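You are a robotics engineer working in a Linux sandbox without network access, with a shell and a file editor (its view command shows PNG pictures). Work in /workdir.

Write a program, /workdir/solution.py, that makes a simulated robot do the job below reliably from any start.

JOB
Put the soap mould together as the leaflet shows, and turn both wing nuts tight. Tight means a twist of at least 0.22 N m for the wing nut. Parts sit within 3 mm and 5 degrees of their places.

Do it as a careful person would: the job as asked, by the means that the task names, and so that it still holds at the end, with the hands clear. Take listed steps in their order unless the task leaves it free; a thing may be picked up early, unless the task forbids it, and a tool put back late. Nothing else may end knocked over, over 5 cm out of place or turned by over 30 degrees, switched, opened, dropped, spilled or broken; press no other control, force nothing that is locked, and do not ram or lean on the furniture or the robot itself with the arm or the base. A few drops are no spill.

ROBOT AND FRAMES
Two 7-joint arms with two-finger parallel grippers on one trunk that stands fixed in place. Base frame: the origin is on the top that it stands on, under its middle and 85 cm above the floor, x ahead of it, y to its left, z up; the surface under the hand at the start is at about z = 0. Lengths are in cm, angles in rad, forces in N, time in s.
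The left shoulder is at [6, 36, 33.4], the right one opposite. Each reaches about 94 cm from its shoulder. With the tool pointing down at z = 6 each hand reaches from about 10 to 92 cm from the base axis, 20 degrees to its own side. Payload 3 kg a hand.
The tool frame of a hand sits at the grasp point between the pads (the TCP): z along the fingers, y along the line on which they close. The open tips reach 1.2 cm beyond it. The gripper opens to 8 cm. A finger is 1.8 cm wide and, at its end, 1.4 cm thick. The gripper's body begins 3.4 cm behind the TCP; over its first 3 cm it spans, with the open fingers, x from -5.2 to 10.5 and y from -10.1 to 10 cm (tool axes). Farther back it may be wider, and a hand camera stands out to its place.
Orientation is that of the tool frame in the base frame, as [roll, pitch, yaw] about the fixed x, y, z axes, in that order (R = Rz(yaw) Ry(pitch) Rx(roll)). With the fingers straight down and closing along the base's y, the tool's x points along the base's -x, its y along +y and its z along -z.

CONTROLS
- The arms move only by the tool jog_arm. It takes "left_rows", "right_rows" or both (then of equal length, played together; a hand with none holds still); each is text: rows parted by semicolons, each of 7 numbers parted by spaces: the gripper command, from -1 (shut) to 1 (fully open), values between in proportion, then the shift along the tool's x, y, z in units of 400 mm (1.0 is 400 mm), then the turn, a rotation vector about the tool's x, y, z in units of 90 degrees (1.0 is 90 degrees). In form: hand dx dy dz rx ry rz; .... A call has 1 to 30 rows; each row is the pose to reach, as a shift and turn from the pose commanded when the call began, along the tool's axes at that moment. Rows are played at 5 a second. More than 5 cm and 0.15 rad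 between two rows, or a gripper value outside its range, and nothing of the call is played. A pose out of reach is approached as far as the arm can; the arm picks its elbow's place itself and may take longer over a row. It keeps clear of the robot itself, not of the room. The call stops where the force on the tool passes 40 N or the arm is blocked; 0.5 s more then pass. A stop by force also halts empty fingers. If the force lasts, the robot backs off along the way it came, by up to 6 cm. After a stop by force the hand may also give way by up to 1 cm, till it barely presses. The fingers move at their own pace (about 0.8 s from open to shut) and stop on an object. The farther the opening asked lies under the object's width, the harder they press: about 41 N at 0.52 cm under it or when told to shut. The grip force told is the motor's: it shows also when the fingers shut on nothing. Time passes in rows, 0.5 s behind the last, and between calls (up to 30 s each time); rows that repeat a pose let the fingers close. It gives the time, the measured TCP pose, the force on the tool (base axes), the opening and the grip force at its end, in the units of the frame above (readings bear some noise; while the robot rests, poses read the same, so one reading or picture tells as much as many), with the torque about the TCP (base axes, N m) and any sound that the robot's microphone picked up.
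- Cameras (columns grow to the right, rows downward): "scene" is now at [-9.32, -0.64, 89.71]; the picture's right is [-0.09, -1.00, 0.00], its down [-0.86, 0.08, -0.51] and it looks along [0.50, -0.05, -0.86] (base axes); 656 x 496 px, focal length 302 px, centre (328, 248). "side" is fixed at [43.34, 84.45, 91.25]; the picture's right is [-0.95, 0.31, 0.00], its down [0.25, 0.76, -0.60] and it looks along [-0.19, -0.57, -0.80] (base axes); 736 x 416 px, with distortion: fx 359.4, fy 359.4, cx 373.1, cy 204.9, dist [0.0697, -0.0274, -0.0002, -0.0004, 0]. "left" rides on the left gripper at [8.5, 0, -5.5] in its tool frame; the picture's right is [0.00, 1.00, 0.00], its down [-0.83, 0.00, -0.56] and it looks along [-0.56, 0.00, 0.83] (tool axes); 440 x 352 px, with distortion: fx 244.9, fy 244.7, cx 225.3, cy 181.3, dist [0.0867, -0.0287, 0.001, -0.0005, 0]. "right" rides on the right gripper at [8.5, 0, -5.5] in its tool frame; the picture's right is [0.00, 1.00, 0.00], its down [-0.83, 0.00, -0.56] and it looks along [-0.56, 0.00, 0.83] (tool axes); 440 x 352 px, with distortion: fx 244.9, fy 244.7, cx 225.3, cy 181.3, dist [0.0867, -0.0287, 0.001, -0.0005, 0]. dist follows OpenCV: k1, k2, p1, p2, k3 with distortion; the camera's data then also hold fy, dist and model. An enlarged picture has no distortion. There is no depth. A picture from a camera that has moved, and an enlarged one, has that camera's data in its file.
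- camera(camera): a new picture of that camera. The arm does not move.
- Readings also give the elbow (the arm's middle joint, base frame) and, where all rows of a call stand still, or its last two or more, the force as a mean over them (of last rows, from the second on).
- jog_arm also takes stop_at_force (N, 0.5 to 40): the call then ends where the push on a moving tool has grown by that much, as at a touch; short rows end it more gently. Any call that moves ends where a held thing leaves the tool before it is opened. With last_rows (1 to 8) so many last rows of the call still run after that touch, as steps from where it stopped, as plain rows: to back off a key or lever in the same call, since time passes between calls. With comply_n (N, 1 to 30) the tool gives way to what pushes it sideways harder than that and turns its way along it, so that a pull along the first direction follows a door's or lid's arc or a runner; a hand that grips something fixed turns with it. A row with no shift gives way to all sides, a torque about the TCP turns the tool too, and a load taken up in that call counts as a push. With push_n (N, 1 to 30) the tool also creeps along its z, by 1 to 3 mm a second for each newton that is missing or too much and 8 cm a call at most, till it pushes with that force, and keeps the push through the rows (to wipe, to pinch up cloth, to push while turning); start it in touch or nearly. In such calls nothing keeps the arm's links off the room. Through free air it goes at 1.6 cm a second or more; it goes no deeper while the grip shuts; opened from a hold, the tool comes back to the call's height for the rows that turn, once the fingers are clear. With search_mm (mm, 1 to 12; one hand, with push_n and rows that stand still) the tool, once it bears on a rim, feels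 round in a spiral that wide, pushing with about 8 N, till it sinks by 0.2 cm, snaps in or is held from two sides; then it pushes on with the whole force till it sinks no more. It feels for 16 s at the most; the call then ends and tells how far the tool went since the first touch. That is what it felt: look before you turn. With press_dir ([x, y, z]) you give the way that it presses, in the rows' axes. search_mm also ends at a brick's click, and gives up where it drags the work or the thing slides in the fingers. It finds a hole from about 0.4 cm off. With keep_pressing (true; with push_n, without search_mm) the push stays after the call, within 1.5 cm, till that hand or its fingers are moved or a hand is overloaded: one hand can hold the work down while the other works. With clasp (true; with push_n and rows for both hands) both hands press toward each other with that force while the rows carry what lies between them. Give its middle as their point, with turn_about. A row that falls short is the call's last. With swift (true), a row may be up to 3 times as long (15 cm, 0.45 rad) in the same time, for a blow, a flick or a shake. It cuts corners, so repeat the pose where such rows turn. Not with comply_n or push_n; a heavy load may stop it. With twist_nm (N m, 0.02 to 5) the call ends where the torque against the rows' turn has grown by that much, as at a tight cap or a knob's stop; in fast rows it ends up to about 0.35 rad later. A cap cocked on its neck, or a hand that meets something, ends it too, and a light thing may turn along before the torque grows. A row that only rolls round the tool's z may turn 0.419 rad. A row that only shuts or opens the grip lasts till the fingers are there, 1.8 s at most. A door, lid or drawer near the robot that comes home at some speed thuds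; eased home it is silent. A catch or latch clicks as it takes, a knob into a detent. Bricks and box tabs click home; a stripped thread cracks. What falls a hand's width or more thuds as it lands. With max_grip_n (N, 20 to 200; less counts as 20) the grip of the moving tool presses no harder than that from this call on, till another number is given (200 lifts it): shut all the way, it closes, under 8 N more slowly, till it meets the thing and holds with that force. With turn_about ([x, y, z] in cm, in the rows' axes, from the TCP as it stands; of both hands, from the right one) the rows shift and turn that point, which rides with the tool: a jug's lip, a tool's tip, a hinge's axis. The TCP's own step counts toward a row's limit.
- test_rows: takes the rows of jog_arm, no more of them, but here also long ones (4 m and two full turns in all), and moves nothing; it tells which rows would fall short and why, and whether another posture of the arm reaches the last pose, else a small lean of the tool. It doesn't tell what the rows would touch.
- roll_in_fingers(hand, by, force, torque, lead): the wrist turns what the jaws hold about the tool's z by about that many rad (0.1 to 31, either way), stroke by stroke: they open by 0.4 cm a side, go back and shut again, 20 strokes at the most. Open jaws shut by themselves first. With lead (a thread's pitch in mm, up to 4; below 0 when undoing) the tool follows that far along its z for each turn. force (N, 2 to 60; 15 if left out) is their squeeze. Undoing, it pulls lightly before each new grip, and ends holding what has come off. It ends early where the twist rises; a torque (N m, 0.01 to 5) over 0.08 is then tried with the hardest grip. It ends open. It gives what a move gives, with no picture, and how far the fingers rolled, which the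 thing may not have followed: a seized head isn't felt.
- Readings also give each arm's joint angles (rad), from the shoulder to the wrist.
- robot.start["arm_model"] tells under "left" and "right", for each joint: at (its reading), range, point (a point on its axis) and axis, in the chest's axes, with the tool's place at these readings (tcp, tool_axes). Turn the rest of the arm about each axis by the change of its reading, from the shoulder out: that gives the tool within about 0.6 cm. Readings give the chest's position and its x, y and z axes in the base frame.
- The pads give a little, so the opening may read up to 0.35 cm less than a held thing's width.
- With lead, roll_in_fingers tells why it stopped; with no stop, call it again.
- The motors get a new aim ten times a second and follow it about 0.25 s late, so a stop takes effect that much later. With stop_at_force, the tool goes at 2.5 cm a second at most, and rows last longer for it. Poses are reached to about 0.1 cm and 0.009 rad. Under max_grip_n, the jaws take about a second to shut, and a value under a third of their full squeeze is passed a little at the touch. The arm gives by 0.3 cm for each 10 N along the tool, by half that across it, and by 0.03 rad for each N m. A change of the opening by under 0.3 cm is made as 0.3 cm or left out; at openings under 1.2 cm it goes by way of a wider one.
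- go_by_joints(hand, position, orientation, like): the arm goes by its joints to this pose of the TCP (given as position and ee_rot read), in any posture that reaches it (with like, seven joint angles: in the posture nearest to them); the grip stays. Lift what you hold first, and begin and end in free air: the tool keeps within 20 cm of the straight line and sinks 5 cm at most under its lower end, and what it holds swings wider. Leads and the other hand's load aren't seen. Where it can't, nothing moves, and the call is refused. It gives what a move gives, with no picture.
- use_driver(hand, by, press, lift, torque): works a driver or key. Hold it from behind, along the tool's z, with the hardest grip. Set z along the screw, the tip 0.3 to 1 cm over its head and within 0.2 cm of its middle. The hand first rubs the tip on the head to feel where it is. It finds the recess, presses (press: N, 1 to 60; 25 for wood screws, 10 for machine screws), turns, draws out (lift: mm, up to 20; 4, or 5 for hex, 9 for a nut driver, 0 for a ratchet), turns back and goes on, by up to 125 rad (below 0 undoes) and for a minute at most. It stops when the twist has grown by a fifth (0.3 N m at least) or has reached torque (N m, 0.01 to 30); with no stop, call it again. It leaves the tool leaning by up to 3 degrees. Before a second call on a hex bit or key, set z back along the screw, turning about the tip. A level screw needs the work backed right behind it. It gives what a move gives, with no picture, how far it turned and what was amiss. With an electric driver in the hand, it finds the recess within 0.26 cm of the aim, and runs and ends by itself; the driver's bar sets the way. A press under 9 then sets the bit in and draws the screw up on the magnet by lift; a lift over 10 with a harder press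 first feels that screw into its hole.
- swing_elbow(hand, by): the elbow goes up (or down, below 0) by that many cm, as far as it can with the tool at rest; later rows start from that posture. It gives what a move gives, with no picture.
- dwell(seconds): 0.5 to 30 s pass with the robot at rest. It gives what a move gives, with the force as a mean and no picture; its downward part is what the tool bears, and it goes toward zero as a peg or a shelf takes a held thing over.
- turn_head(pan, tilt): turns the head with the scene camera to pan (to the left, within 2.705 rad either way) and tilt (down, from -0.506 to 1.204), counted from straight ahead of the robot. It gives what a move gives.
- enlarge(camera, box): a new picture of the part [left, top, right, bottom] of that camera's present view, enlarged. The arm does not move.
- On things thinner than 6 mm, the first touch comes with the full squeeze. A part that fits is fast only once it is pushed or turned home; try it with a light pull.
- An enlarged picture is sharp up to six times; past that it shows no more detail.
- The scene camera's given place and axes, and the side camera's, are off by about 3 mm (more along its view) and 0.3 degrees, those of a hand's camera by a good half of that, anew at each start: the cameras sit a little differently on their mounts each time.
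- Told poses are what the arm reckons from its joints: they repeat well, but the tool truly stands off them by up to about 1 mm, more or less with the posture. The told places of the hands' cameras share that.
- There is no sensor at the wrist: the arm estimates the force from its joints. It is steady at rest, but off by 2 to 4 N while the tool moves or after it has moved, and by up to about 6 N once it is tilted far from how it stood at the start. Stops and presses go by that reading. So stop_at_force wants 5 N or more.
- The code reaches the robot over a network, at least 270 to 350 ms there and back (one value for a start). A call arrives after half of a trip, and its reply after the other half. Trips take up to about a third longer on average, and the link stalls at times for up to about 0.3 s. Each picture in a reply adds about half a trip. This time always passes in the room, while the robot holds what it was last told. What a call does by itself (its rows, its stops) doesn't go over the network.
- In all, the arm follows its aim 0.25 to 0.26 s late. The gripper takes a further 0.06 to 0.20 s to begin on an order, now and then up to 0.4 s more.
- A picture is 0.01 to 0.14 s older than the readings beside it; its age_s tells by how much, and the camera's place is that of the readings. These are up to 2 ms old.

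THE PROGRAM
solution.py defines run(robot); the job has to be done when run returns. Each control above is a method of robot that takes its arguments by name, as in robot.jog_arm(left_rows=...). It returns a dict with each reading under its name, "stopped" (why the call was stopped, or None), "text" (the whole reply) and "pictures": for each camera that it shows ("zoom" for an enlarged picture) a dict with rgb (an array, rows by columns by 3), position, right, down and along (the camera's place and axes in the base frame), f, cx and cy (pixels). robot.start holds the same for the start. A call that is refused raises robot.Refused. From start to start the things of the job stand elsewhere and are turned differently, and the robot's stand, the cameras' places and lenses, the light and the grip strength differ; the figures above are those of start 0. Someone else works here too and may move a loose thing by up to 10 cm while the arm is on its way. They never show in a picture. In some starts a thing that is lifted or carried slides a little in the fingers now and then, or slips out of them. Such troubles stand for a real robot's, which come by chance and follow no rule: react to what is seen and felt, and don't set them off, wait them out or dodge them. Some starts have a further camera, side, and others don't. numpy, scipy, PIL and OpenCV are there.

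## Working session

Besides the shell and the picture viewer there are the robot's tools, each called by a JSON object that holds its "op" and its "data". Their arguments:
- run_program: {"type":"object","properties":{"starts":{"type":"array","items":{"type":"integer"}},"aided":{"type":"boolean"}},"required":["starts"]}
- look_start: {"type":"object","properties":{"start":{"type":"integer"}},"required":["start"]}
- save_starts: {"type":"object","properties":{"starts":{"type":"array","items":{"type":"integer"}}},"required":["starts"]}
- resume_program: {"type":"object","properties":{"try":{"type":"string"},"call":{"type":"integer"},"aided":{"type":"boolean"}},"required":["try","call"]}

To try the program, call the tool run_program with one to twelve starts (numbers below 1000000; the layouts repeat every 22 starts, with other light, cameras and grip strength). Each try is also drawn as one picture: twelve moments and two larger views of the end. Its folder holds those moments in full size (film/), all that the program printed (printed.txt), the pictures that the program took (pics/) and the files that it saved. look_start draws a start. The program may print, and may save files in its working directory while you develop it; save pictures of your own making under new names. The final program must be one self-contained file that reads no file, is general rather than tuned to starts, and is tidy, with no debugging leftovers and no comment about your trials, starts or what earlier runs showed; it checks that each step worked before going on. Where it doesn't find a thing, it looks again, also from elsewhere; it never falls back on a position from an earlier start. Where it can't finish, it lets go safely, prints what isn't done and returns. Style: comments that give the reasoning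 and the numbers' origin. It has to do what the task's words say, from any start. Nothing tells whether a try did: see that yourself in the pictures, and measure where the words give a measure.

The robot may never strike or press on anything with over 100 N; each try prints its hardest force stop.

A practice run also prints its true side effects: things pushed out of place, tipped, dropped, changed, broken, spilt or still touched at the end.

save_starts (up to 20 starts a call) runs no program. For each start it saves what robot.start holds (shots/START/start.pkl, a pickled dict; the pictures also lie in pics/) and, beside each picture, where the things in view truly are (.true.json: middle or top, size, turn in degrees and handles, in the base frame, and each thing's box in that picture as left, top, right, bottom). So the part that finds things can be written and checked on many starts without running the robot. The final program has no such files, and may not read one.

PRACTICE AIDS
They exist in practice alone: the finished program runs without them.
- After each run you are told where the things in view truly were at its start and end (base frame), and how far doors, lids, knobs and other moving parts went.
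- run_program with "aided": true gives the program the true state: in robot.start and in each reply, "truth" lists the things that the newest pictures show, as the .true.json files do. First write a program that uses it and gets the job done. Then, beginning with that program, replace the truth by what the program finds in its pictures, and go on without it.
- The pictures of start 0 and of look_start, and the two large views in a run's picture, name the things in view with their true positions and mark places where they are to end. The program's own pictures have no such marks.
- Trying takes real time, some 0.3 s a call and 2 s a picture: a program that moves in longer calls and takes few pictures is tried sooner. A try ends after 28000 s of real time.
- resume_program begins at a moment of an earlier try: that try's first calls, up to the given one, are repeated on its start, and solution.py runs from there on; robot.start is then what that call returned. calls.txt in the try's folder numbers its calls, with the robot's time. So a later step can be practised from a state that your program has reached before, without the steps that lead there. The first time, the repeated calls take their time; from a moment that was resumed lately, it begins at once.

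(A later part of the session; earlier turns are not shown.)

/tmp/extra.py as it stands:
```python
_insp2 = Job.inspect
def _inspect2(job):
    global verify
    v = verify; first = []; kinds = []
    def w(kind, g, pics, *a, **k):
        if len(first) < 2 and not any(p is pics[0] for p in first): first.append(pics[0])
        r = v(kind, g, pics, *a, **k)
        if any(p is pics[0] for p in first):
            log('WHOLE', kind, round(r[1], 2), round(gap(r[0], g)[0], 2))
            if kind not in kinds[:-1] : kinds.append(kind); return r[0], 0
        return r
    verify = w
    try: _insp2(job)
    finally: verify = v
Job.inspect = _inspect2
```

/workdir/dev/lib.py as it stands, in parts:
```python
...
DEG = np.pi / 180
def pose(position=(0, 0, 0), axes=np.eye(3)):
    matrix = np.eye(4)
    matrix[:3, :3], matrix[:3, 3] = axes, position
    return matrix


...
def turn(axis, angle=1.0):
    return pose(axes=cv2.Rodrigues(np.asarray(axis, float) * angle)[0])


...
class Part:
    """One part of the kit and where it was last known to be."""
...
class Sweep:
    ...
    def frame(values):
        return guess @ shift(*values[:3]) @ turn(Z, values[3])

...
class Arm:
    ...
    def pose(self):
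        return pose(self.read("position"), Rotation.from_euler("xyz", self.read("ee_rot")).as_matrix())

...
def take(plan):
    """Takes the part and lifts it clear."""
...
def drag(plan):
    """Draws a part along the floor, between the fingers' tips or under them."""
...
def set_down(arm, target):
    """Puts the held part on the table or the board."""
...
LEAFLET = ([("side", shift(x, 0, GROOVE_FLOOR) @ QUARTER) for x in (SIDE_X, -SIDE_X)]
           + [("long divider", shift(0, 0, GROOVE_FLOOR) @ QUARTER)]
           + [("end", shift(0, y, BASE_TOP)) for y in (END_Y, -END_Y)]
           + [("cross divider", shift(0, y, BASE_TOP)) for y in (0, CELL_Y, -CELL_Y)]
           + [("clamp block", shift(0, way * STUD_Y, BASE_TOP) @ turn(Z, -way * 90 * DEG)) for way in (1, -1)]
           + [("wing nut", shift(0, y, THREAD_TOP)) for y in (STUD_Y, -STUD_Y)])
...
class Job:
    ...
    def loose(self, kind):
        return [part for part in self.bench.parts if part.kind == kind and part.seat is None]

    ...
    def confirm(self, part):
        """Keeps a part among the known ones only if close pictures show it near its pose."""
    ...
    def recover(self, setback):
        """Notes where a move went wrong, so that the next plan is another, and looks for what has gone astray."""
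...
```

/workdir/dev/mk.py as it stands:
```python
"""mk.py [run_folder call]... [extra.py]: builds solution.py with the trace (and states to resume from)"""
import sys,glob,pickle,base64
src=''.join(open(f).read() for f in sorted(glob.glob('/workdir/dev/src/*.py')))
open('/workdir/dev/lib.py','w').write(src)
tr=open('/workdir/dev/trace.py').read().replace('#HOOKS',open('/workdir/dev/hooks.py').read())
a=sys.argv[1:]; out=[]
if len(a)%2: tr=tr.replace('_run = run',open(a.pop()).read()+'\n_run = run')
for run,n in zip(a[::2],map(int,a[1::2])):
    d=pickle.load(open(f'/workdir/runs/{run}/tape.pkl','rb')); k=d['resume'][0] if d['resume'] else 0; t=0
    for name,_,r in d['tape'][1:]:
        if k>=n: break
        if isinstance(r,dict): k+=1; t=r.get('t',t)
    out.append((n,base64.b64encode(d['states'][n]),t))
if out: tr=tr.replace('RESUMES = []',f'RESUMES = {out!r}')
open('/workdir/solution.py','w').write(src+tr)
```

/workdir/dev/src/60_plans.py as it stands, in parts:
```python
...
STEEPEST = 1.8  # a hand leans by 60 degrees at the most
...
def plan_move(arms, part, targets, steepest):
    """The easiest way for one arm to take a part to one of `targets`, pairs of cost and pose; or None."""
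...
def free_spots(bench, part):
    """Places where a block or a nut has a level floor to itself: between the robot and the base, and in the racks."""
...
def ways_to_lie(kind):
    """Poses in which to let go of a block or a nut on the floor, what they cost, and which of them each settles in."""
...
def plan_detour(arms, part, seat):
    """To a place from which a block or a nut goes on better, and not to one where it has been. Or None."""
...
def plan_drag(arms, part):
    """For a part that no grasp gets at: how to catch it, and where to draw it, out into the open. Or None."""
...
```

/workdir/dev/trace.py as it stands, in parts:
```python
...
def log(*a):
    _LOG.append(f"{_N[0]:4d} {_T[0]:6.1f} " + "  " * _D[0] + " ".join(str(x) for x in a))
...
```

```bash
cd /workdir && cat > dev/x2.py <<'EOF'
def _try(job,f):
    job.left.errand = job.right.errand = None
    try: f()
    except Setback as s: job.recover(s)
def _assemble(job):
    global ways_to_hold
    b=job.bench
    fakes=[Part(kind,b.frame@seat) for kind,seat in LEAFLET[:10]]
    boxes=b.boxes
    b.boxes=lambda without=(): np.concatenate([boxes(without)]+[p.boxes for p in fakes])
    for k,nut in enumerate(job.loose('wing nut')):
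        seat=LEAFLET[10+k][1]
        def d():
            plan=plan_drag(job.arms,nut)
            if plan: drag(plan); job.confirm(nut)
        def via(plan):
            if plan: take(plan); set_down(plan.arm,plan.target); job.confirm(nut)
            else: log('take NONE')
        for _ in range(2):
            if nut in b.parts: _try(job,d)
        if nut not in b.parts: continue
        if k==0 and abs(nut.pose[2,2])<.5:
            lies=[l for l in ways_to_lie('wing nut')[0] if abs(l[2,2]+.545)<.02]
            _try(job,lambda: via(plan_move(job.arms,nut,[(0,pose(s)@turn(Z,y*30*DEG)@l) for s in free_spots(b,nut) for y in range(12) for l in lies],STEEPEST)))
            if nut in b.parts: _try(job,d)
        for _ in range(4):
            if nut in b.parts and nut.pose[2,2]<.9: _try(job,lambda: via(plan_detour(job.arms,nut,seat)))
        if nut in b.parts and nut.pose[2,2]>.9:
            w=ways_to_hold; old=nut.pose
            ways_to_hold=lambda bench,part,where: [x for x in w(bench,part,where) if x[1].width==1.6 or where is not old]
            plan=plan_detour(job.arms,nut,seat); ways_to_hold=w
            _try(job,lambda: via(plan))
            if nut in b.parts: _try(job,d)
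Job.assemble=_assemble
Job.inspect=lambda job: None
EOF
python dev/mk.py dev/x2.py
```

```text
(no output)
```

{"op": "run_program", "data": {"starts": [89,23,93,86,104,61]}}

```text
start 89: the program ran to its end; ended at 342 s after 154 calls; force stops 0; side effects: none; picture: runs/039_start89/film.png
truly, at the start (base frame, cm): mould side middle [33.3, 23.8, 3.7], turned 0.0 degrees; mould side middle [33.3, 16.0, 3.7], turned 0.0 degrees; long divider middle [33.3, 19.9, 3.7], turned 0.0 degrees; mould end middle [25.0, -30.9, 3.1], turned -88.0 degrees; mould end middle [35.3, -22.0, 3.4], turned 0.0 degrees; cross divider middle [35.3, -24.9, 3.4], turned 0.0 degrees; cross divider middle [35.3, -27.6, 3.4], turned 0.0 degrees; cross divider middle [35.3, -30.3, 3.4], turned 0.0 degrees; clamp block middle [23.1, 8.1, 3.6], turned -90.0 degrees; clamp block middle [23.6, -9.2, 3.6], turned -35.0 degrees; wing nut middle [42.8, -17.9, 1.7], turned -23.0 degrees; wing nut middle [24.8, -16.6, 1.7], turned 2.0 degrees; sprayer pump handle middle [63.0, 2.0, 24.1], slid to 0.0 (shut 0.0, open 9.0); sprayer trigger button middle [63.0, -3.8, 21.0], slid to -0.0 (shut 0.0, open 0.4); shutter crank middle [70.1, -28.0, 38.4], turned to 0.0 degrees (shut 0.0, open 360.0); grater drum middle [38.0, -43.0, 13.5], turned to 0.0 degrees (shut 0.0, open 360.0)
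truly, at the end (base frame, cm): mould side middle [33.3, 23.8, 3.7], turned 0.0 degrees; mould side middle [33.3, 16.0, 3.7], turned 0.0 degrees; long divider middle [33.3, 19.9, 3.7], turned 0.0 degrees; mould end middle [25.0, -30.9, 3.1], turned -88.0 degrees; mould end middle [35.3, -22.0, 3.4], turned 0.0 degrees; cross divider middle [35.3, -24.9, 3.4], turned 0.0 degrees; cross divider middle [35.3, -27.6, 3.4], turned 0.0 degrees; cross divider middle [35.3, -30.3, 3.4], turned 0.0 degrees; clamp block middle [23.1, 8.1, 3.6], turned -90.0 degrees; clamp block middle [23.6, -9.2, 3.6], turned -35.0 degrees; wing nut middle [43.0, -18.1, 1.7], turned -23.0 degrees; wing nut middle [12.9, -18.8, 1.1], turned -68.0 degrees; water pitcher middle [28.6, 74.0, 8.5], turned -125.0 degrees; detergent pump middle [64.0, 73.0, 22.9], slid to -0.0 (shut 0.0, open 1.3); softener pump middle [64.0, 59.0, 22.9], slid to -0.0 (shut 0.0, open 1.3); grater drum middle [38.0, -43.0, 13.5], turned to 0.0 degrees (shut 0.0, open 360.0)
truly, parts that move: sprayer pump handle slides from 0 (shut) to 90 (open) mm: 0 at the start, 0 to 0 on the way, 0 at the end; sprayer trigger button slides from 0 (shut) to 4 (open) mm: -0 at the start, -0 to -0 on the way, -0 at the end; shutter crank turns from 0 (shut) to 360 (open) degrees: 0 at the start, 0 to 0 on the way, 0 at the end; grater drum turns from 0 (shut) to 360 (open) degrees: 0 at the start, 0 to 0 on the way, 0 at the end; stain spray trigger turns from 0 (shut) to 18 (open) degrees: -0 at the start, -0 to -0 on the way, -0 at the end; soap flaker crank turns from 0 (shut) to 360 (open) degrees: 0 at the start, 0 to 0 on the way, 0 at the end; flake drawer slides from 0 (shut) to 80 (open) mm: 0 at the start, 0 to 0 on the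 way, 0 at the end; detergent pump slides from 0 (shut) to 13 (open) mm: -0 at the start, -0 to -0 on the way, -0 at the end
The mould is together and both wing nuts are tight.
calls 154 t 342.4 cpu 79 MB 297

start 23: the program ran to its end; ended at 334 s after 152 calls; force stops 0; side effects: none; picture: runs/039_start23/film.png
truly, at the start (base frame, cm): mould side middle [33.3, 23.8, 3.7], turned 0.0 degrees; mould side middle [33.3, 16.0, 3.7], turned 0.0 degrees; long divider middle [33.3, 19.9, 3.7], turned 0.0 degrees; mould end middle [25.0, -30.9, 3.1], turned -88.0 degrees; mould end middle [35.3, -22.0, 3.4], turned 0.0 degrees; cross divider middle [35.3, -24.9, 3.4], turned 0.0 degrees; cross divider middle [35.3, -27.6, 3.4], turned 0.0 degrees; cross divider middle [35.3, -30.3, 3.4], turned 0.0 degrees; clamp block middle [23.1, 8.2, 3.6], turned -90.0 degrees; clamp block middle [23.6, -9.2, 3.6], turned -35.0 degrees; wing nut middle [42.8, -17.9, 1.7], turned -23.0 degrees; wing nut middle [24.8, -16.6, 1.7], turned 2.0 degrees; stain spray trigger middle [50.3, 15.3, 18.3], turned to -0.0 degrees (shut 0.0, open 18.0); sprayer pump handle middle [63.0, 2.0, 24.1], slid to 0.0 (shut 0.0, open 9.0); stain spray middle [53.5, 15.8, 11.8], turned -170.0 degrees; sprayer trigger button middle [63.0, -3.8, 21.0], slid to -0.0 (shut 0.0, open 0.4)
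truly, at the end (base frame, cm): mould side middle [33.3, 23.8, 3.7], turned 0.0 degrees; mould side middle [33.3, 16.0, 3.7], turned 0.0 degrees; long divider middle [33.3, 19.9, 3.7], turned 0.0 degrees; mould end middle [25.0, -30.9, 3.1], turned -88.0 degrees; mould end middle [35.3, -22.0, 3.4], turned 0.0 degrees; cross divider middle [35.3, -24.9, 3.4], turned 0.0 degrees; cross divider middle [35.3, -27.6, 3.4], turned 0.0 degrees; cross divider middle [35.3, -30.3, 3.4], turned 0.0 degrees; clamp block middle [23.1, 8.1, 3.6], turned -90.0 degrees; clamp block middle [23.6, -9.2, 3.6], turned -35.0 degrees; wing nut middle [43.3, -18.0, 1.7], turned 0.0 degrees; wing nut middle [16.9, -17.8, 1.1], turned -25.0 degrees; water pitcher middle [28.6, 74.0, 8.5], turned -125.0 degrees; detergent pump middle [64.0, 73.0, 22.9], slid to -0.0 (shut 0.0, open 1.3); softener pump middle [64.0, 59.0, 22.9], slid to -0.0 (shut 0.0, open 1.3); washer crank middle [33.9, 100.0, 6.8], turned to -0.0 degrees (shut 0.0, open 360.0)
truly, parts that move: stain spray trigger turns from 0 (shut) to 18 (open) degrees: -0 at the start, -0 to -0 on the way, -0 at the end; sprayer pump handle slides from 0 (shut) to 90 (open) mm: 0 at the start, 0 to 0 on the way, 0 at the end; sprayer trigger button slides from 0 (shut) to 4 (open) mm: -0 at the start, -0 to -0 on the way, -0 at the end; grater drum turns from 0 (shut) to 360 (open) degrees: 0 at the start, 0 to 0 on the way, 0 at the end; soap flaker crank turns from 0 (shut) to 360 (open) degrees: 0 at the start, 0 to 0 on the way, 0 at the end; flake drawer slides from 0 (shut) to 80 (open) mm: 0 at the start, 0 to 0 on the way, 0 at the end; softener pump slides from 0 (shut) to 13 (open) mm: -0 at the start, -0 to -0 on the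 way, -0 at the end; washer crank turns from 0 (shut) to 360 (open) degrees: -0 at the start, -0 to -0 on the way, -0 at the end
The mould is together and both wing nuts are tight.
calls 152 t 333.9 cpu 79 MB 298

start 93: the program ran to its end; ended at 296 s after 125 calls; force stops 0; side effects: none; picture: runs/039_start93/film.png
truly, at the start (base frame, cm): mould side middle [33.3, 23.8, 3.7], turned 0.0 degrees; mould side middle [33.3, 16.0, 3.7], turned 0.0 degrees; long divider middle [33.3, 19.9, 3.7], turned 0.0 degrees; mould end middle [35.3, -18.7, 3.4], turned 0.0 degrees; mould end middle [35.3, -22.0, 3.4], turned 0.0 degrees; cross divider middle [35.3, -24.9, 3.4], turned 0.0 degrees; cross divider middle [35.3, -27.6, 3.4], turned 0.0 degrees; cross divider middle [35.3, -30.3, 3.4], turned 0.0 degrees; clamp block middle [23.1, 8.2, 3.6], turned -90.0 degrees; clamp block middle [23.1, 0.2, 3.6], turned -90.0 degrees; wing nut middle [19.0, -25.4, 0.8], turned 171.0 degrees; wing nut middle [23.9, -10.0, 1.7], turned -8.0 degrees; sprayer pump handle middle [63.0, 2.0, 24.1], slid to 0.0 (shut 0.0, open 9.0); stain spray trigger middle [50.3, 15.3, 18.3], turned to -0.0 degrees (shut 0.0, open 18.0); shutter crank middle [70.1, -28.0, 38.4], turned to 0.0 degrees (shut 0.0, open 360.0); stain spray middle [53.5, 15.8, 11.8], turned -170.0 degrees
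truly, at the end (base frame, cm): mould side middle [33.3, 23.8, 3.7], turned 0.0 degrees; mould side middle [33.3, 16.0, 3.7], turned 0.0 degrees; long divider middle [33.3, 19.9, 3.7], turned 0.0 degrees; mould end middle [35.3, -18.7, 3.4], turned 0.0 degrees; mould end middle [35.3, -22.0, 3.4], turned 0.0 degrees; cross divider middle [35.3, -24.9, 3.4], turned 0.0 degrees; cross divider middle [35.3, -27.6, 3.4], turned 0.0 degrees; cross divider middle [35.3, -30.3, 3.4], turned 0.0 degrees; clamp block middle [23.1, 8.2, 3.6], turned -90.0 degrees; clamp block middle [23.1, 0.2, 3.6], turned -90.0 degrees; wing nut middle [16.7, -16.1, 1.1], turned -51.0 degrees; wing nut middle [24.9, -6.1, 1.7], turned -14.0 degrees; water pitcher middle [28.6, 74.0, 8.5], turned -125.0 degrees; hand-crank washer lid middle [52.8, 100.0, 24.0], turned to -0.0 degrees (shut 0.0, open 100.0); detergent pump middle [64.0, 73.0, 22.9], slid to -0.0 (shut 0.0, open 1.3); softener pump middle [64.0, 59.0, 22.9], slid to -0.0 (shut 0.0, open 1.3)
truly, parts that move: sprayer pump handle slides from 0 (shut) to 90 (open) mm: 0 at the start, 0 to 0 on the way, 0 at the end; stain spray trigger turns from 0 (shut) to 18 (open) degrees: -0 at the start, -0 to -0 on the way, -0 at the end; shutter crank turns from 0 (shut) to 360 (open) degrees: 0 at the start, 0 to 0 on the way, 0 at the end; soap flaker crank turns from 0 (shut) to 360 (open) degrees: 0 at the start, 0 to 0 on the way, 0 at the end; grater drum turns from 0 (shut) to 360 (open) degrees: 0 at the start, 0 to 0 on the way, 0 at the end; softener pump slides from 0 (shut) to 13 (open) mm: -0 at the start, -0 to -0 on the way, -0 at the end; washer crank turns from 0 (shut) to 360 (open) degrees: -0 at the start, -0 to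 -0 on the way, -0 at the end; flake drawer slides from 0 (shut) to 80 (open) mm: 0 at the start, 0 to 0 on the way, 0 at the end
The mould is together and both wing nuts are tight.
calls 125 t 295.6 cpu 69 MB 300

start 86: the program ran to its end; ended at 351 s after 156 calls; force stops 0; side effects: none; picture: runs/039_start86/film.png
truly, at the start (base frame, cm): mould side middle [28.3, 33.8, 3.7], turned 0.0 degrees; mould side middle [28.3, 26.0, 3.7], turned 0.0 degrees; long divider middle [28.3, 29.9, 3.7], turned 0.0 degrees; mould end middle [30.3, -8.7, 3.4], turned 0.0 degrees; mould end middle [19.5, -18.9, 3.1], turned -83.0 degrees; cross divider middle [30.3, -14.9, 3.4], turned 0.0 degrees; cross divider middle [30.3, -17.6, 3.4], turned 0.0 degrees; cross divider middle [30.3, -20.3, 3.4], turned 0.0 degrees; clamp block middle [18.1, 18.1, 3.6], turned -90.0 degrees; clamp block middle [18.1, 10.1, 3.6], turned -90.0 degrees; wing nut middle [14.0, -16.4, 1.0], turned -156.0 degrees; wing nut middle [18.1, -5.2, 2.0], turned -90.0 degrees; shutter crank middle [65.1, -18.0, 38.4], turned to 0.0 degrees (shut 0.0, open 360.0); stain spray trigger middle [45.3, 25.3, 18.3], turned to -0.0 degrees (shut 0.0, open 18.0); sprayer trigger button middle [58.0, 6.2, 21.0], slid to -0.0 (shut 0.0, open 0.4); sprayer pump handle middle [58.0, 12.0, 24.1], slid to 0.0 (shut 0.0, open 9.0)
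truly, at the end (base frame, cm): mould side middle [28.3, 33.8, 3.7], turned 0.0 degrees; mould side middle [28.3, 26.0, 3.7], turned 0.0 degrees; long divider middle [28.3, 29.9, 3.7], turned 0.0 degrees; mould end middle [30.3, -8.7, 3.4], turned 0.0 degrees; mould end middle [19.5, -18.9, 3.1], turned -83.0 degrees; cross divider middle [30.3, -14.9, 3.4], turned 0.0 degrees; cross divider middle [30.3, -17.6, 3.4], turned 0.0 degrees; cross divider middle [30.3, -20.3, 3.4], turned 0.0 degrees; clamp block middle [18.1, 18.1, 3.6], turned -90.0 degrees; clamp block middle [18.1, 10.1, 3.6], turned -90.0 degrees; wing nut middle [13.9, -13.5, 0.8], turned -162.0 degrees; wing nut middle [20.3, -9.3, 2.0], turned 10.0 degrees; softener pump middle [59.0, 69.0, 22.9], slid to -0.0 (shut 0.0, open 1.3); detergent pump middle [59.1, 83.0, 22.9], slid to -0.0 (shut 0.0, open 1.3); water pitcher middle [23.6, 84.0, 8.5], turned -125.0 degrees; soap mould leaflet middle [42.4, 57.8, 13.3], turned -90.0 degrees
truly, parts that move: shutter crank turns from 0 (shut) to 360 (open) degrees: 0 at the start, 0 to 0 on the way, 0 at the end; stain spray trigger turns from 0 (shut) to 18 (open) degrees: -0 at the start, -0 to -0 on the way, -0 at the end; sprayer trigger button slides from 0 (shut) to 4 (open) mm: -0 at the start, -0 to -0 on the way, -0 at the end; sprayer pump handle slides from 0 (shut) to 90 (open) mm: 0 at the start, 0 to 0 on the way, 0 at the end; sprayer vent button slides from 0 (shut) to 4 (open) mm: -0 at the start, -0 to -0 on the way, -0 at the end; soap flaker crank turns from 0 (shut) to 360 (open) degrees: 0 at the start, 0 to 0 on the way, 0 at the end; grater drum turns from 0 (shut) to 360 (open) degrees: 0 at the start, 0 to 0 on the way, 0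 at the end; flake drawer slides from 0 (shut) to 80 (open) mm: 0 at the start, 0 to 0 on the way, 0 at the end
The mould is together and both wing nuts are tight.
calls 156 t 350.9 cpu 67 MB 301

start 104: the program ran to its end; ended at 263 s after 111 calls; force stops 0; side effects: none; picture: runs/039_start104/film.png
truly, at the start (base frame, cm): mould side middle [28.3, 28.8, 3.7], turned 0.0 degrees; mould side middle [28.3, 21.0, 3.7], turned 0.0 degrees; long divider middle [28.3, 24.9, 3.7], turned 0.0 degrees; mould end middle [30.3, -13.7, 3.4], turned 0.0 degrees; mould end middle [30.3, -17.0, 3.4], turned 0.0 degrees; cross divider middle [30.3, -19.9, 3.4], turned 0.0 degrees; cross divider middle [30.3, -22.6, 3.4], turned 0.0 degrees; cross divider middle [30.3, -25.3, 3.4], turned 0.0 degrees; clamp block middle [18.1, 13.2, 3.6], turned -90.0 degrees; clamp block middle [18.1, 5.2, 3.6], turned -90.0 degrees; wing nut middle [14.5, -7.6, 1.0], turned 82.0 degrees; wing nut middle [18.9, -27.0, 1.7], turned -15.0 degrees; stain spray trigger middle [45.3, 20.3, 18.3], turned to -0.0 degrees (shut 0.0, open 18.0); stain spray middle [48.5, 20.8, 11.8], turned -170.0 degrees; sprayer pump handle middle [58.0, 7.0, 24.1], slid to 0.0 (shut 0.0, open 9.0); battery charger plug middle [70.7, -19.0, 14.0], turned -90.0 degrees
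truly, at the end (base frame, cm): mould side middle [28.3, 28.8, 3.7], turned 0.0 degrees; mould side middle [28.3, 21.0, 3.7], turned 0.0 degrees; long divider middle [28.3, 24.9, 3.7], turned 0.0 degrees; mould end middle [30.3, -13.7, 3.4], turned 0.0 degrees; mould end middle [30.3, -17.0, 3.4], turned 0.0 degrees; cross divider middle [30.3, -19.9, 3.4], turned 0.0 degrees; cross divider middle [30.3, -22.6, 3.4], turned 0.0 degrees; cross divider middle [30.3, -25.3, 3.4], turned 0.0 degrees; clamp block middle [18.1, 13.1, 3.6], turned -90.0 degrees; clamp block middle [18.1, 5.1, 3.6], turned -90.0 degrees; wing nut middle [12.6, -15.6, 0.8], turned 52.0 degrees; wing nut middle [18.6, -27.0, 1.7], turned -15.0 degrees; detergent pump middle [59.0, 78.0, 22.9], slid to -0.0 (shut 0.0, open 1.3); softener pump middle [59.0, 64.0, 22.9], slid to -0.0 (shut 0.0, open 1.3); water pitcher middle [23.6, 79.0, 8.5], turned -125.0 degrees; hand-crank washer lid middle [47.8, 105.0, 24.0], turned to -0.0 degrees (shut 0.0, open 100.0)
truly, parts that move: stain spray trigger turns from 0 (shut) to 18 (open) degrees: -0 at the start, -0 to -0 on the way, -0 at the end; sprayer pump handle slides from 0 (shut) to 90 (open) mm: 0 at the start, 0 to 0 on the way, 0 at the end; grater drum turns from 0 (shut) to 360 (open) degrees: 0 at the start, 0 to 0 on the way, 0 at the end; soap flaker crank turns from 0 (shut) to 360 (open) degrees: 0 at the start, 0 to 0 on the way, 0 at the end; flake drawer slides from 0 (shut) to 80 (open) mm: 0 at the start, 0 to 0 on the way, 0 at the end; softener pump slides from 0 (shut) to 13 (open) mm: -0 at the start, -0 to -0 on the way, -0 at the end; detergent pump slides from 0 (shut) to 13 (open) mm: -0 at the start, -0 to -0 on the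 way, -0 at the end; hand-crank washer lid turns from 0 (shut) to 100 (open) degrees: -0 at the start, -0 to -0 on the way, -0 at the end
The mould is together and both wing nuts are tight.
calls 111 t 262.6 cpu 80 MB 295

start 61: the program ran to its end; ended at 560 s after 255 calls; force stops 1, the hardest at 40 N; side effects: none; picture: runs/039_start61/film.png
truly, at the start (base frame, cm): mould side middle [33.3, 23.8, 3.7], turned 0.0 degrees; mould side middle [33.3, 16.0, 3.7], turned 0.0 degrees; long divider middle [33.3, 19.9, 3.7], turned 0.0 degrees; mould end middle [35.3, -18.7, 3.4], turned 0.0 degrees; mould end middle [35.3, -22.0, 3.4], turned 0.0 degrees; cross divider middle [35.3, -24.9, 3.4], turned 0.0 degrees; cross divider middle [35.3, -27.6, 3.4], turned 0.0 degrees; cross divider middle [35.3, -30.3, 3.4], turned 0.0 degrees; clamp block middle [23.1, 8.2, 3.6], turned -90.0 degrees; clamp block middle [23.1, 0.2, 3.6], turned -90.0 degrees; wing nut middle [19.1, -7.7, 0.8], turned 5.0 degrees; wing nut middle [19.2, -21.5, 1.0], turned -93.0 degrees; stain spray trigger middle [50.3, 15.3, 18.3], turned to -0.0 degrees (shut 0.0, open 18.0); sprayer pump handle middle [63.0, 2.0, 24.1], slid to 0.0 (shut 0.0, open 9.0); stain spray middle [53.5, 15.8, 11.8], turned -170.0 degrees; shutter crank middle [70.1, -28.0, 38.4], turned to 0.0 degrees (shut 0.0, open 360.0)
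truly, at the end (base frame, cm): mould side middle [33.3, 23.8, 3.7], turned 0.0 degrees; mould side middle [33.3, 16.0, 3.7], turned 0.0 degrees; long divider middle [33.3, 19.9, 3.7], turned 0.0 degrees; mould end middle [35.3, -18.7, 3.4], turned 0.0 degrees; mould end middle [35.3, -22.0, 3.4], turned 0.0 degrees; cross divider middle [35.3, -24.9, 3.4], turned 0.0 degrees; cross divider middle [35.3, -27.6, 3.4], turned 0.0 degrees; cross divider middle [35.3, -30.3, 3.4], turned 0.0 degrees; clamp block middle [23.1, 8.1, 3.6], turned -90.0 degrees; clamp block middle [23.1, 0.1, 3.6], turned -90.0 degrees; wing nut middle [13.7, -10.8, 1.1], turned -60.0 degrees; wing nut middle [17.4, -13.9, 1.1], turned -54.0 degrees; water pitcher middle [28.6, 74.0, 8.5], turned -125.0 degrees; hand-crank washer lid middle [52.8, 100.0, 24.0], turned to -0.0 degrees (shut 0.0, open 100.0); detergent pump middle [64.0, 73.0, 22.9], slid to -0.0 (shut 0.0, open 1.3); softener pump middle [64.0, 59.0, 22.9], slid to -0.0 (shut 0.0, open 1.3)
truly, parts that move: stain spray trigger turns from 0 (shut) to 18 (open) degrees: -0 at the start, -0 to -0 on the way, -0 at the end; sprayer pump handle slides from 0 (shut) to 90 (open) mm: 0 at the start, 0 to 0 on the way, 0 at the end; shutter crank turns from 0 (shut) to 360 (open) degrees: 0 at the start, 0 to 0 on the way, 0 at the end; grater drum turns from 0 (shut) to 360 (open) degrees: 0 at the start, 0 to 0 on the way, 0 at the end; sprayer trigger button slides from 0 (shut) to 4 (open) mm: -0 at the start, -0 to -0 on the way, -0 at the end; soap flaker crank turns from 0 (shut) to 360 (open) degrees: 0 at the start, 0 to 0 on the way, 0 at the end; softener pump slides from 0 (shut) to 13 (open) mm: -0 at the start, -0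 to -0 on the way, -0 at the end; hand-crank washer lid turns from 0 (shut) to 100 (open) degrees: -0 at the start, -0 to -0 on the way, -0 at the end
The mould is together and both wing nuts are tight.
calls 255 t 560.2 cpu 121 MB 297
```

```bash
cd /workdir; for s in 89 23 93 86 104 61; do echo "== $s"; P="SETBACK|take |drag [lr]|recognise ->|Error|File|limit|NONE" W=170 dev/lg 039_start$s 40 | grep -v "recognise -> 0\.[0-3]"; done
```

```text
== 89
 45 91.0 drag left nut c12.3 at[-0.01 2.31 1.14] w0.00 tilt 10->10 from [ 6.48 -15.17 1.75] r[ 87.4 0.4 -23.6] to [ 9.48 -15.16 0.85] r[ 87.4 0.4 -23.6]
 60 121.3 recognise -> 0.73 [ 6.68 -15.27 1.65] r[ 90.8 15. -23.2] 0.9s
 60 121.3 plan_drag -> NONE 0.2s
 60 121.3 take NONE
 60 121.3 plan_drag -> NONE 0.2s
 60 121.3 plan_detour -> NONE 7.0s
 60 121.3 take NONE
 60 121.3 plan_detour -> NONE 3.0s
 60 121.3 take NONE
 60 121.3 plan_detour -> NONE 2.9s
 60 121.3 take NONE
 60 121.3 plan_detour -> NONE 3.1s
 60 121.3 take NONE
 60 121.3 drag left nut c-10.4 at[-0.02 1.5 0.64] w2.00 tilt 0->0 from [-11.97 -13.69 1.75] r[88.4 0.9 2.3] to [-14.56 -15.2 1.75] r[88.4 0.9 2.3]
 71 161.8 recover SETBACK the nut got away from the fingers
 76 168.2 recognise -> 0.73 [-12.12 -13.74 1.53] r[ 89.9 -15.8 3.9] 1.0s
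 76 168.2 drag left nut c-10.0 at[0.41 1.44 0.6 ] w2.00 tilt 0->0 from [-12.12 -13.74 1.75] r[ 90. -16. 3.9] to [-14.71 -15.25 1.75] r[ 90. -16. 3.9]
 86 191.6 recover SETBACK the nut got away from the fingers
 91 198.1 recognise -> 0.70 [-12.33 -13.66 1.55] r[ 89.2 -16.3 0.6] 1.1s
 91 198.1 take left nut c22.8 at[0.15 0.54 2.53] w4.05 tilt 0->0 from [-12.33 -13.67 1.75] r[ 90. -16. 0.4] to [-24.04 -15. 0.85] r[ 90. -16. 90.2]
 112 247.4 recognise -> 0.70 [-24.14 -15.01 0.73] r[ 90.1 -17.3 90.2] 1.0s
 112 247.4 take left nut c14.1 at[0.2 0.7 1.58] w4.05 tilt -20->40 from [-24.14 -14.99 0.85] r[ 90. -16. 90.3] to [-22.55 -14.74 0.45] r[ 29. -7.9 -45.9]
 134 293.2 recognise -> 0.71 [-22.24 -14.57 0.01] r[ 0.7 0.4 -46. ] 1.0s
 134 293.2 plan_detour -> NONE 4.5s
 134 293.2 take NONE
 134 293.2 drag left nut c-8.2 at[-0.01 0.01 2.12] w2.00 tilt -10->-10 from [-22.24 -14.57 0.05] r[ 0. -0. -46.] to [-23.74 -17.17 0.05] r[ 0. -0. -46.]
 149 331.0 recognise -> 0.70 [-23.89 -17.06 -0.02] r[ -0.8 2.6 -67.8] 0.9s
== 23
 47 98.5 drag left nut c10.1 at[0. 1.5 0.64] w2.00 tilt 0->0 from [ 6.32 -15.3 1.71] r[ 88.4 -0. -23.5] to [ 7.82 -17.9 1.71] r[ 88.4 -0. -23.5]
 60 124.5 recover SETBACK the nut got away from the fingers
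 65 131.4 recognise -> 0.69 [ 6.5 -15.18 1.64] r[88.3 16.1 -0.6] 0.9s
 65 131.4 plan_drag -> NONE 0.2s
 65 131.4 take NONE
 65 131.4 plan_drag -> NONE 0.2s
 65 131.4 plan_detour -> NONE 7.4s
 65 131.4 take NONE
 65 131.4 plan_detour -> NONE 3.1s
 65 131.4 take NONE
 65 131.4 plan_detour -> NONE 2.9s
 65 131.4 take NONE
 65 131.4 plan_detour -> NONE 3.1s
 65 131.4 take NONE
 65 131.4 drag left nut c-11.3 at[-0.01 1.5 0.6 ] w2.00 tilt 0->0 from [-12.04 -13.92 1.71] r[89.9 0.5 1.9] to [-14.63 -15.42 1.71] r[89.9 0.5 1.9]
 68 159.6 recover SETBACK the nut is no longer where it was
 73 165.7 recognise -> 0.69 [-12.33 -13.83 1.54] r[ 89.2 -15.8 2.1] 1.0s
 73 165.7 drag left nut c-8.6 at[0.41 1.46 0.61] w2.00 tilt 10->10 from [-12.33 -13.84 1.71] r[ 90. -16. 1.8] to [-13.83 -11.25 1.71] r[ 90. -16. 1.8]
 88 195.9 recognise -> 0.70 [-14.18 -11.53 1.57] r[89.3 16.4 56.5] 0.9s
 88 195.9 take left nut c21.0 at[-0.43 1.17 0.73] w1.46 tilt 4->20 from [-14.18 -11.54 1.71] r[90. 16. 56.7] to [-23. -16.04 0.81] r[ 90. -0. -180.]
 109 237.3 recognise -> 0.69 [-23.03 -16.19 0.64] r[ 89.9 -17.4 -178.5] 0.9s
 109 237.3 take left nut c14.8 at[0.2 0.7 1.58] w4.05 tilt -20->40 from [-23.05 -16.19 0.81] r[ 90. -16. -178.6] to [-22.55 -14.74 0.41] r[ 29. -7.9 -46. ]
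 133 284.4 recognise -> 0.71 [-22.54 -14.57 -0.07] r[ 0.5 0.9 -39.8] 0.9s
 133 284.4 plan_detour -> NONE 4.0s
 133 284.4 take NONE
 133 284.4 drag left nut c-10.1 at[0.01 0.01 2.12] w2.00 tilt -10->-10 from [-22.54 -14.57 0.01] r[ -0. 0. -39.8] to [-19.95 -16.06 0.01] r[ -0. 0. -39.8]
 148 323.8 recognise -> 0.58 [-19.86 -16.09 -0.1 ] r[ 0.8 0. -25.7] 0.9s
== 93
 41 82.1 drag left nut c-10.4 at[-0.01 1.52 0.65] w2.00 tilt 10->10 from [-12.57 -7.18 1.76] r[88.5 0.1 -7.3] to [-12.54 -17.18 1.76] r[88.5 0.1 -7.3]
 47 102.1 recover SETBACK the nut is no longer where it was
 52 109.3 drag left nut c-8.3 at[-0.53 1.55 0.61] w2.00 tilt 30->30 from [-17.73 -24.81 0.86] r[ 90. 16. 171.9] to [-22.75 -16.17 0.86] r[ 90. 16. 171.9]
 68 144.7 recognise -> 0.70 [-22.57 -16.17 0.76] r[ 91.8 16. -178.7] 0.9s
 68 144.7 drag left nut c-11.4 at[-0.41 1.44 0.6 ] w2.00 tilt 0->0 from [-22.57 -16.2 0.86] r[ 90. 16. -179.2] to [-21.06 -18.79 0.86] r[ 90. 16. -179.2]
 84 186.0 recognise -> 0.71 [-20.29 -18.44 0.7 ] r[ 89.6 15.8 -149.2] 0.9s
 84 186.0 take left nut c13.2 at[-0.2 0.7 1.58] w4.05 tilt -20->50 from [-20.3 -18.44 0.86] r[ 90. 16. -149.1] to [-22.82 -14.69 0.34] r[ 19.3 5.4 -44.9]
 106 243.1 recognise -> 0.69 [-22.87 -14.48 -0.03] r[ 1.6 1.7 -46.4] 1.0s
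 106 243.1 plan_detour -> NONE 7.1s
 106 243.1 take NONE
 106 243.1 drag left nut c-9.9 at[0.08 0.02 2.24] w2.00 tilt 30->30 from [-22.87 -14.48 0.06] r[ 0. -0. -46.4] to [-19.87 -14.47 0.06] r[ 0. -0. -46.4]
 121 285.3 recognise -> 0.71 [-19.94 -14.46 0.04] r[ 0.1 0.7 -50.2] 0.9s
== 86
 45 96.6 drag left nut c-10.7 at[0. 0. 2.1] w2.00 tilt 0->0 from [-13.68 -13.49 0.95] r[ 0. 0. -90.] to [-15.17 -16.09 0.95] r[ 0. 0. -90.]
 67 144.2 recognise -> 0.64 [-15.14 -16.06 0.98] r[ 0.7 -0.8 89.7] 0.9s
 67 144.2 drag left nut c-6.6 at[0. 0. 2.1] w2.00 tilt 0->0 from [-15.14 -16.06 0.95] r[-0. -0. 89.7] to [-13.64 -13.47 0.95] r[-0. -0. 89.7]
 84 177.9 recognise -> 0.65 [-13.63 -13.52 0.96] r[ 0.5 0.6 -90.3] 0.9s
 84 177.9 take left nut c10.6 at[0. 0. 1.55] w1.60 tilt 0->0 from [-13.63 -13.52 0.95] r[ 0. 0. -90.3] to [-13. -15. 0.95] r[ 0. 0. -14.]
 106 224.6 recognise -> 0.65 [-12.79 -15.02 0.92] r[ 0.1 -1.5 -12.8] 0.9s
 106 224.6 drag left nut c-6.3 at[-0.01 -0.01 2.12] w2.00 tilt 10->10 from [-12.79 -15.02 0.95] r[ 0. -0. -12.8] to [-11.28 -17.62 0.95] r[ 0. -0. -12.8]
 122 256.5 recognise -> 0.68 [-11.47 -17.57 0.95] r[ 0.3 0.2 -169.9] 1.0s
 122 256.5 drag left nut c0.5 at[-0.38 1.38 0.15] w2.00 tilt 0->0 from [-17.39 -25.57 1.48] r[ 108.3 14.7 -155.8] to [-17.38 -28.57 1.29] r[ 108.3 14.7 -155.8]
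 139 296.4 recognise -> 0.63 [-17.52 -28.55 0.94] r[ 94.8 14.9 -162.7] 0.9s
 139 296.4 drag left nut c6.5 at[-0.64 2.22 1.04] w0.00 tilt -10->-10 from [-17.52 -28.62 0.85] r[ 90. 16. -164.] to [-17.52 -22.62 0.85] r[ 90. 16. -164.]
 152 325.3 recognise -> 0.74 [-17.5 -22.77 0.86] r[ 92.5 14.1 -161.6] 1.0s
 152 325.3 plan_detour -> NONE 5.2s
 152 325.3 take NONE
 152 325.3 plan_detour -> NONE 3.3s
 152 325.3 take NONE
 152 325.3 plan_detour -> NONE 3.3s
 152 325.3 take NONE
 152 325.3 plan_detour -> NONE 3.3s
 152 325.3 take NONE
== 104
 41 80.1 drag left nut c-3.2 at[-0.01 1.6 0.97] w2.00 tilt 30->30 from [-18.38 -10.68 0.77] r[79.7 -0.6 82.6] to [-21.36 -15.89 0.77] r[79.7 -0.6 82.6]
 55 110.7 recover SETBACK the nut got away from the fingers
 60 116.9 recognise -> 0.60 [-20.59 -12.45 0.74] r[ 85.4 -15.9 71.1] 0.9s
 60 116.9 drag left nut c-7.8 at[0.51 1.56 0.65] w2.00 tilt 30->30 from [-20.54 -12.47 0.79] r[ 90. -16. 69.8] to [-20.53 -15.47 0.79] r[ 90. -16. 69.8]
 77 150.1 recognise -> 0.69 [-20.7 -15.66 0.66] r[ 90. -14.4 69.3] 0.9s
 77 150.1 take NONE
 77 150.1 drag left nut c-7.9 at[0.6 1.63 0.7 ] w2.00 tilt 40->40 from [-20.71 -15.68 0.79] r[ 90. -16. 69.3] to [-20.7 -18.68 0.79] r[ 90. -16. 69.3]
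 93 182.9 recognise -> 0.69 [-20.73 -18.66 0.69] r[ 90.7 -15.8 69.8] 1.0s
 93 182.9 take left nut c29.0 at[0.21 0.73 1.78] w4.05 tilt 30->30 from [-20.73 -18.66 0.79] r[ 90. -16. 70.] to [-23.51 -21.9 0.79] r[ 90. -16. 150.2]
 101 214.8 recover SETBACK the nut is not in the fingers
 107 221.6 recognise -> 0.65 [-20.02 -18.07 0.75] r[ 88.9 -16.4 52.6] 1.1s
 107 221.6 plan_detour -> NONE 4.7s
 107 221.6 take NONE
 107 221.6 plan_detour -> NONE 4.4s
 107 221.6 take NONE
 107 221.6 plan_detour -> NONE 4.4s
 107 221.6 take NONE
 107 221.6 plan_drag -> NONE 0.0s
 107 221.6 plan_drag -> NONE 0.0s
 107 221.6 plan_detour -> NONE 5.0s
 107 221.6 take NONE
 107 221.6 plan_detour -> NONE 3.3s
 107 221.6 take NONE
 107 221.6 plan_detour -> NONE 3.5s
 107 221.6 take NONE
 107 221.6 plan_detour -> NONE 3.4s
 107 221.6 take NONE
== 61
 41 76.5 drag left nut c-8.1 at[0.41 1.44 0.6 ] w2.00 tilt 0->0 from [-17.82 -4.96 0.85] r[ 90. -16. 4.7] to [-20.8 -10.17 0.85] r[ 90. -16. 4.7]
 54 107.3 . jog l [18.46 -8.26 2.49] F [ 1.1 0.3 -1.5] M [-0.13 0.2 0.08] w 1.12 {'stop_at_force': 10} stopped in row 5 (left hand): the force on the tool passed its limi
 60 116.5 recognise -> 0.69 [-18.92 -6.36 0.73] r[ 90.1 -15.2 31.4] 0.9s
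 60 116.5 drag left nut c-9.6 at[0.41 1.44 0.6 ] w2.00 tilt 0->0 from [-18.93 -6.37 0.85] r[ 90. -16. 31.4] to [-21.91 -11.57 0.85] r[ 90. -16. 31.4]
 75 152.0 recognise -> 0.68 [-21.31 -11.32 0.73] r[ 89.9 -16.3 1.6] 0.9s
 75 152.0 take NONE
 75 152.0 drag left nut c-10.5 at[0.52 1.56 0.64] w2.00 tilt 30->30 from [-21.31 -11.33 0.85] r[ 90. -16. 1.6] to [-21.29 -14.33 0.85] r[ 90. -16. 1.6]
 90 187.1 recognise -> 0.67 [-20.93 -14.43 0.74] r[ 89.4 -16.2 -32. ] 0.9s
 90 187.1 take left nut c20.9 at[0.14 0.48 1.87] w4.05 tilt 0->0 from [-20.93 -14.44 0.85] r[ 90. -16. -32.1] to [-23. -16.04 0.85] r[ 90. -16. -179.8]
 111 243.3 recognise -> 0.67 [-23.05 -16.08 0.75] r[ 90.4 -16.1 178.9] 1.0s
 111 243.3 take left nut c13.1 at[0.2 0.7 1.58] w4.05 tilt -20->50 from [-23.05 -16.08 0.85] r[ 90. -16. 179.] to [-22.82 -14.69 0.33] r[ 19.3 -5.4 -14.7]
 131 288.1 recognise -> 0.67 [-22.79 -14.63 -0.01] r[ -0.2 -1.2 166.5] 1.1s
 131 288.1 take left nut c9.6 at[-0.16 0. 1.54] w1.60 tilt -10->-10 from [-22.79 -14.63 0.05] r[ -0. 0. 166.5] to [-20. -9. 0.05] r[ -0. -0. 120.2]
 151 334.3 recognise -> 0.63 [-20.03 -9.01 -0. ] r[ -0.1 -0.8 -59.7] 0.9s
 151 334.3 drag left nut c-8.7 at[ 0.01 -0. 2.12] w2.00 tilt 10->10 from [-20.03 -9.01 0.05] r[ 0. 0. -59.7] to [-23.03 -9.02 0.05] r[ 0. 0. -59.7]
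 166 367.1 recognise -> 0.60 [-23.07 -8.98 0.04] r[ 1.1 0.5 -59.7] 0.9s
 166 367.1 drag left nut c-12.0 at[-0. 0.67 -0.74] w2.00 tilt 0->0 from [-17.04 -19.74 1.98] r[153.3 0.1 -92.8] to [-18.55 -17.15 1.98] r[153.3 0.1 -92.8]
 176 392.0 recover SETBACK the nut got away from the fingers
 181 401.5 recognise -> 0.71 [-17.19 -20.1 0.75] r[ 89.9 15.8 -103.6] 1.1s
 181 401.5 drag left nut c-9.0 at[-0.42 1.46 0.59] w2.00 tilt 10->10 from [-17.19 -20.1 0.85] r[ 90. 16. -103.6] to [-18.7 -17.51 0.85] r[ 90. 16. -103.6]
 191 422.2 recover SETBACK the nut got away from the fingers
 196 428.4 recognise -> 0.77 [-17.96 -19.26 0.66] r[ 88.6 -17.2 -75.4] 1.0s
 196 428.4 take left nut c21.5 at[0.15 0.53 2.32] w4.05 tilt 0->0 from [-17.98 -19.28 0.85] r[ 90. -16. -75.8] to [-23. -16.04 0.85] r[ 90. -16. -179.8]
 217 474.3 recognise -> 0.68 [-23.08 -16.08 0.79] r[ 90.6 -16.2 179.2] 1.1s
 217 474.3 take left nut c12.3 at[0.2 0.7 1.58] w4.05 tilt -20->40 from [-23.09 -16.09 0.85] r[ 90. -16. 179.4] to [-19.48 -15. 0.45] r[ 29. -7.9 -75.8]
 237 513.6 recognise -> 0.66 [-19.36 -15.24 -0.05] r[ -0.1 0.3 -69.6] 1.0s
 237 513.6 plan_detour -> NONE 4.7s
 237 513.6 take NONE
 237 513.6 drag left nut c-10.0 at[0.01 0.01 2.12] w2.00 tilt 10->10 from [-19.36 -15.24 0.05] r[ 0. 0. -69.6] to [-19.38 -12.24 0.05] r[ 0. 0. -69.6]
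 252 551.9 recognise -> 0.68 [-19.39 -12.15 -0.03] r[ -0.2 0.7 -54.8] 1.0s
```

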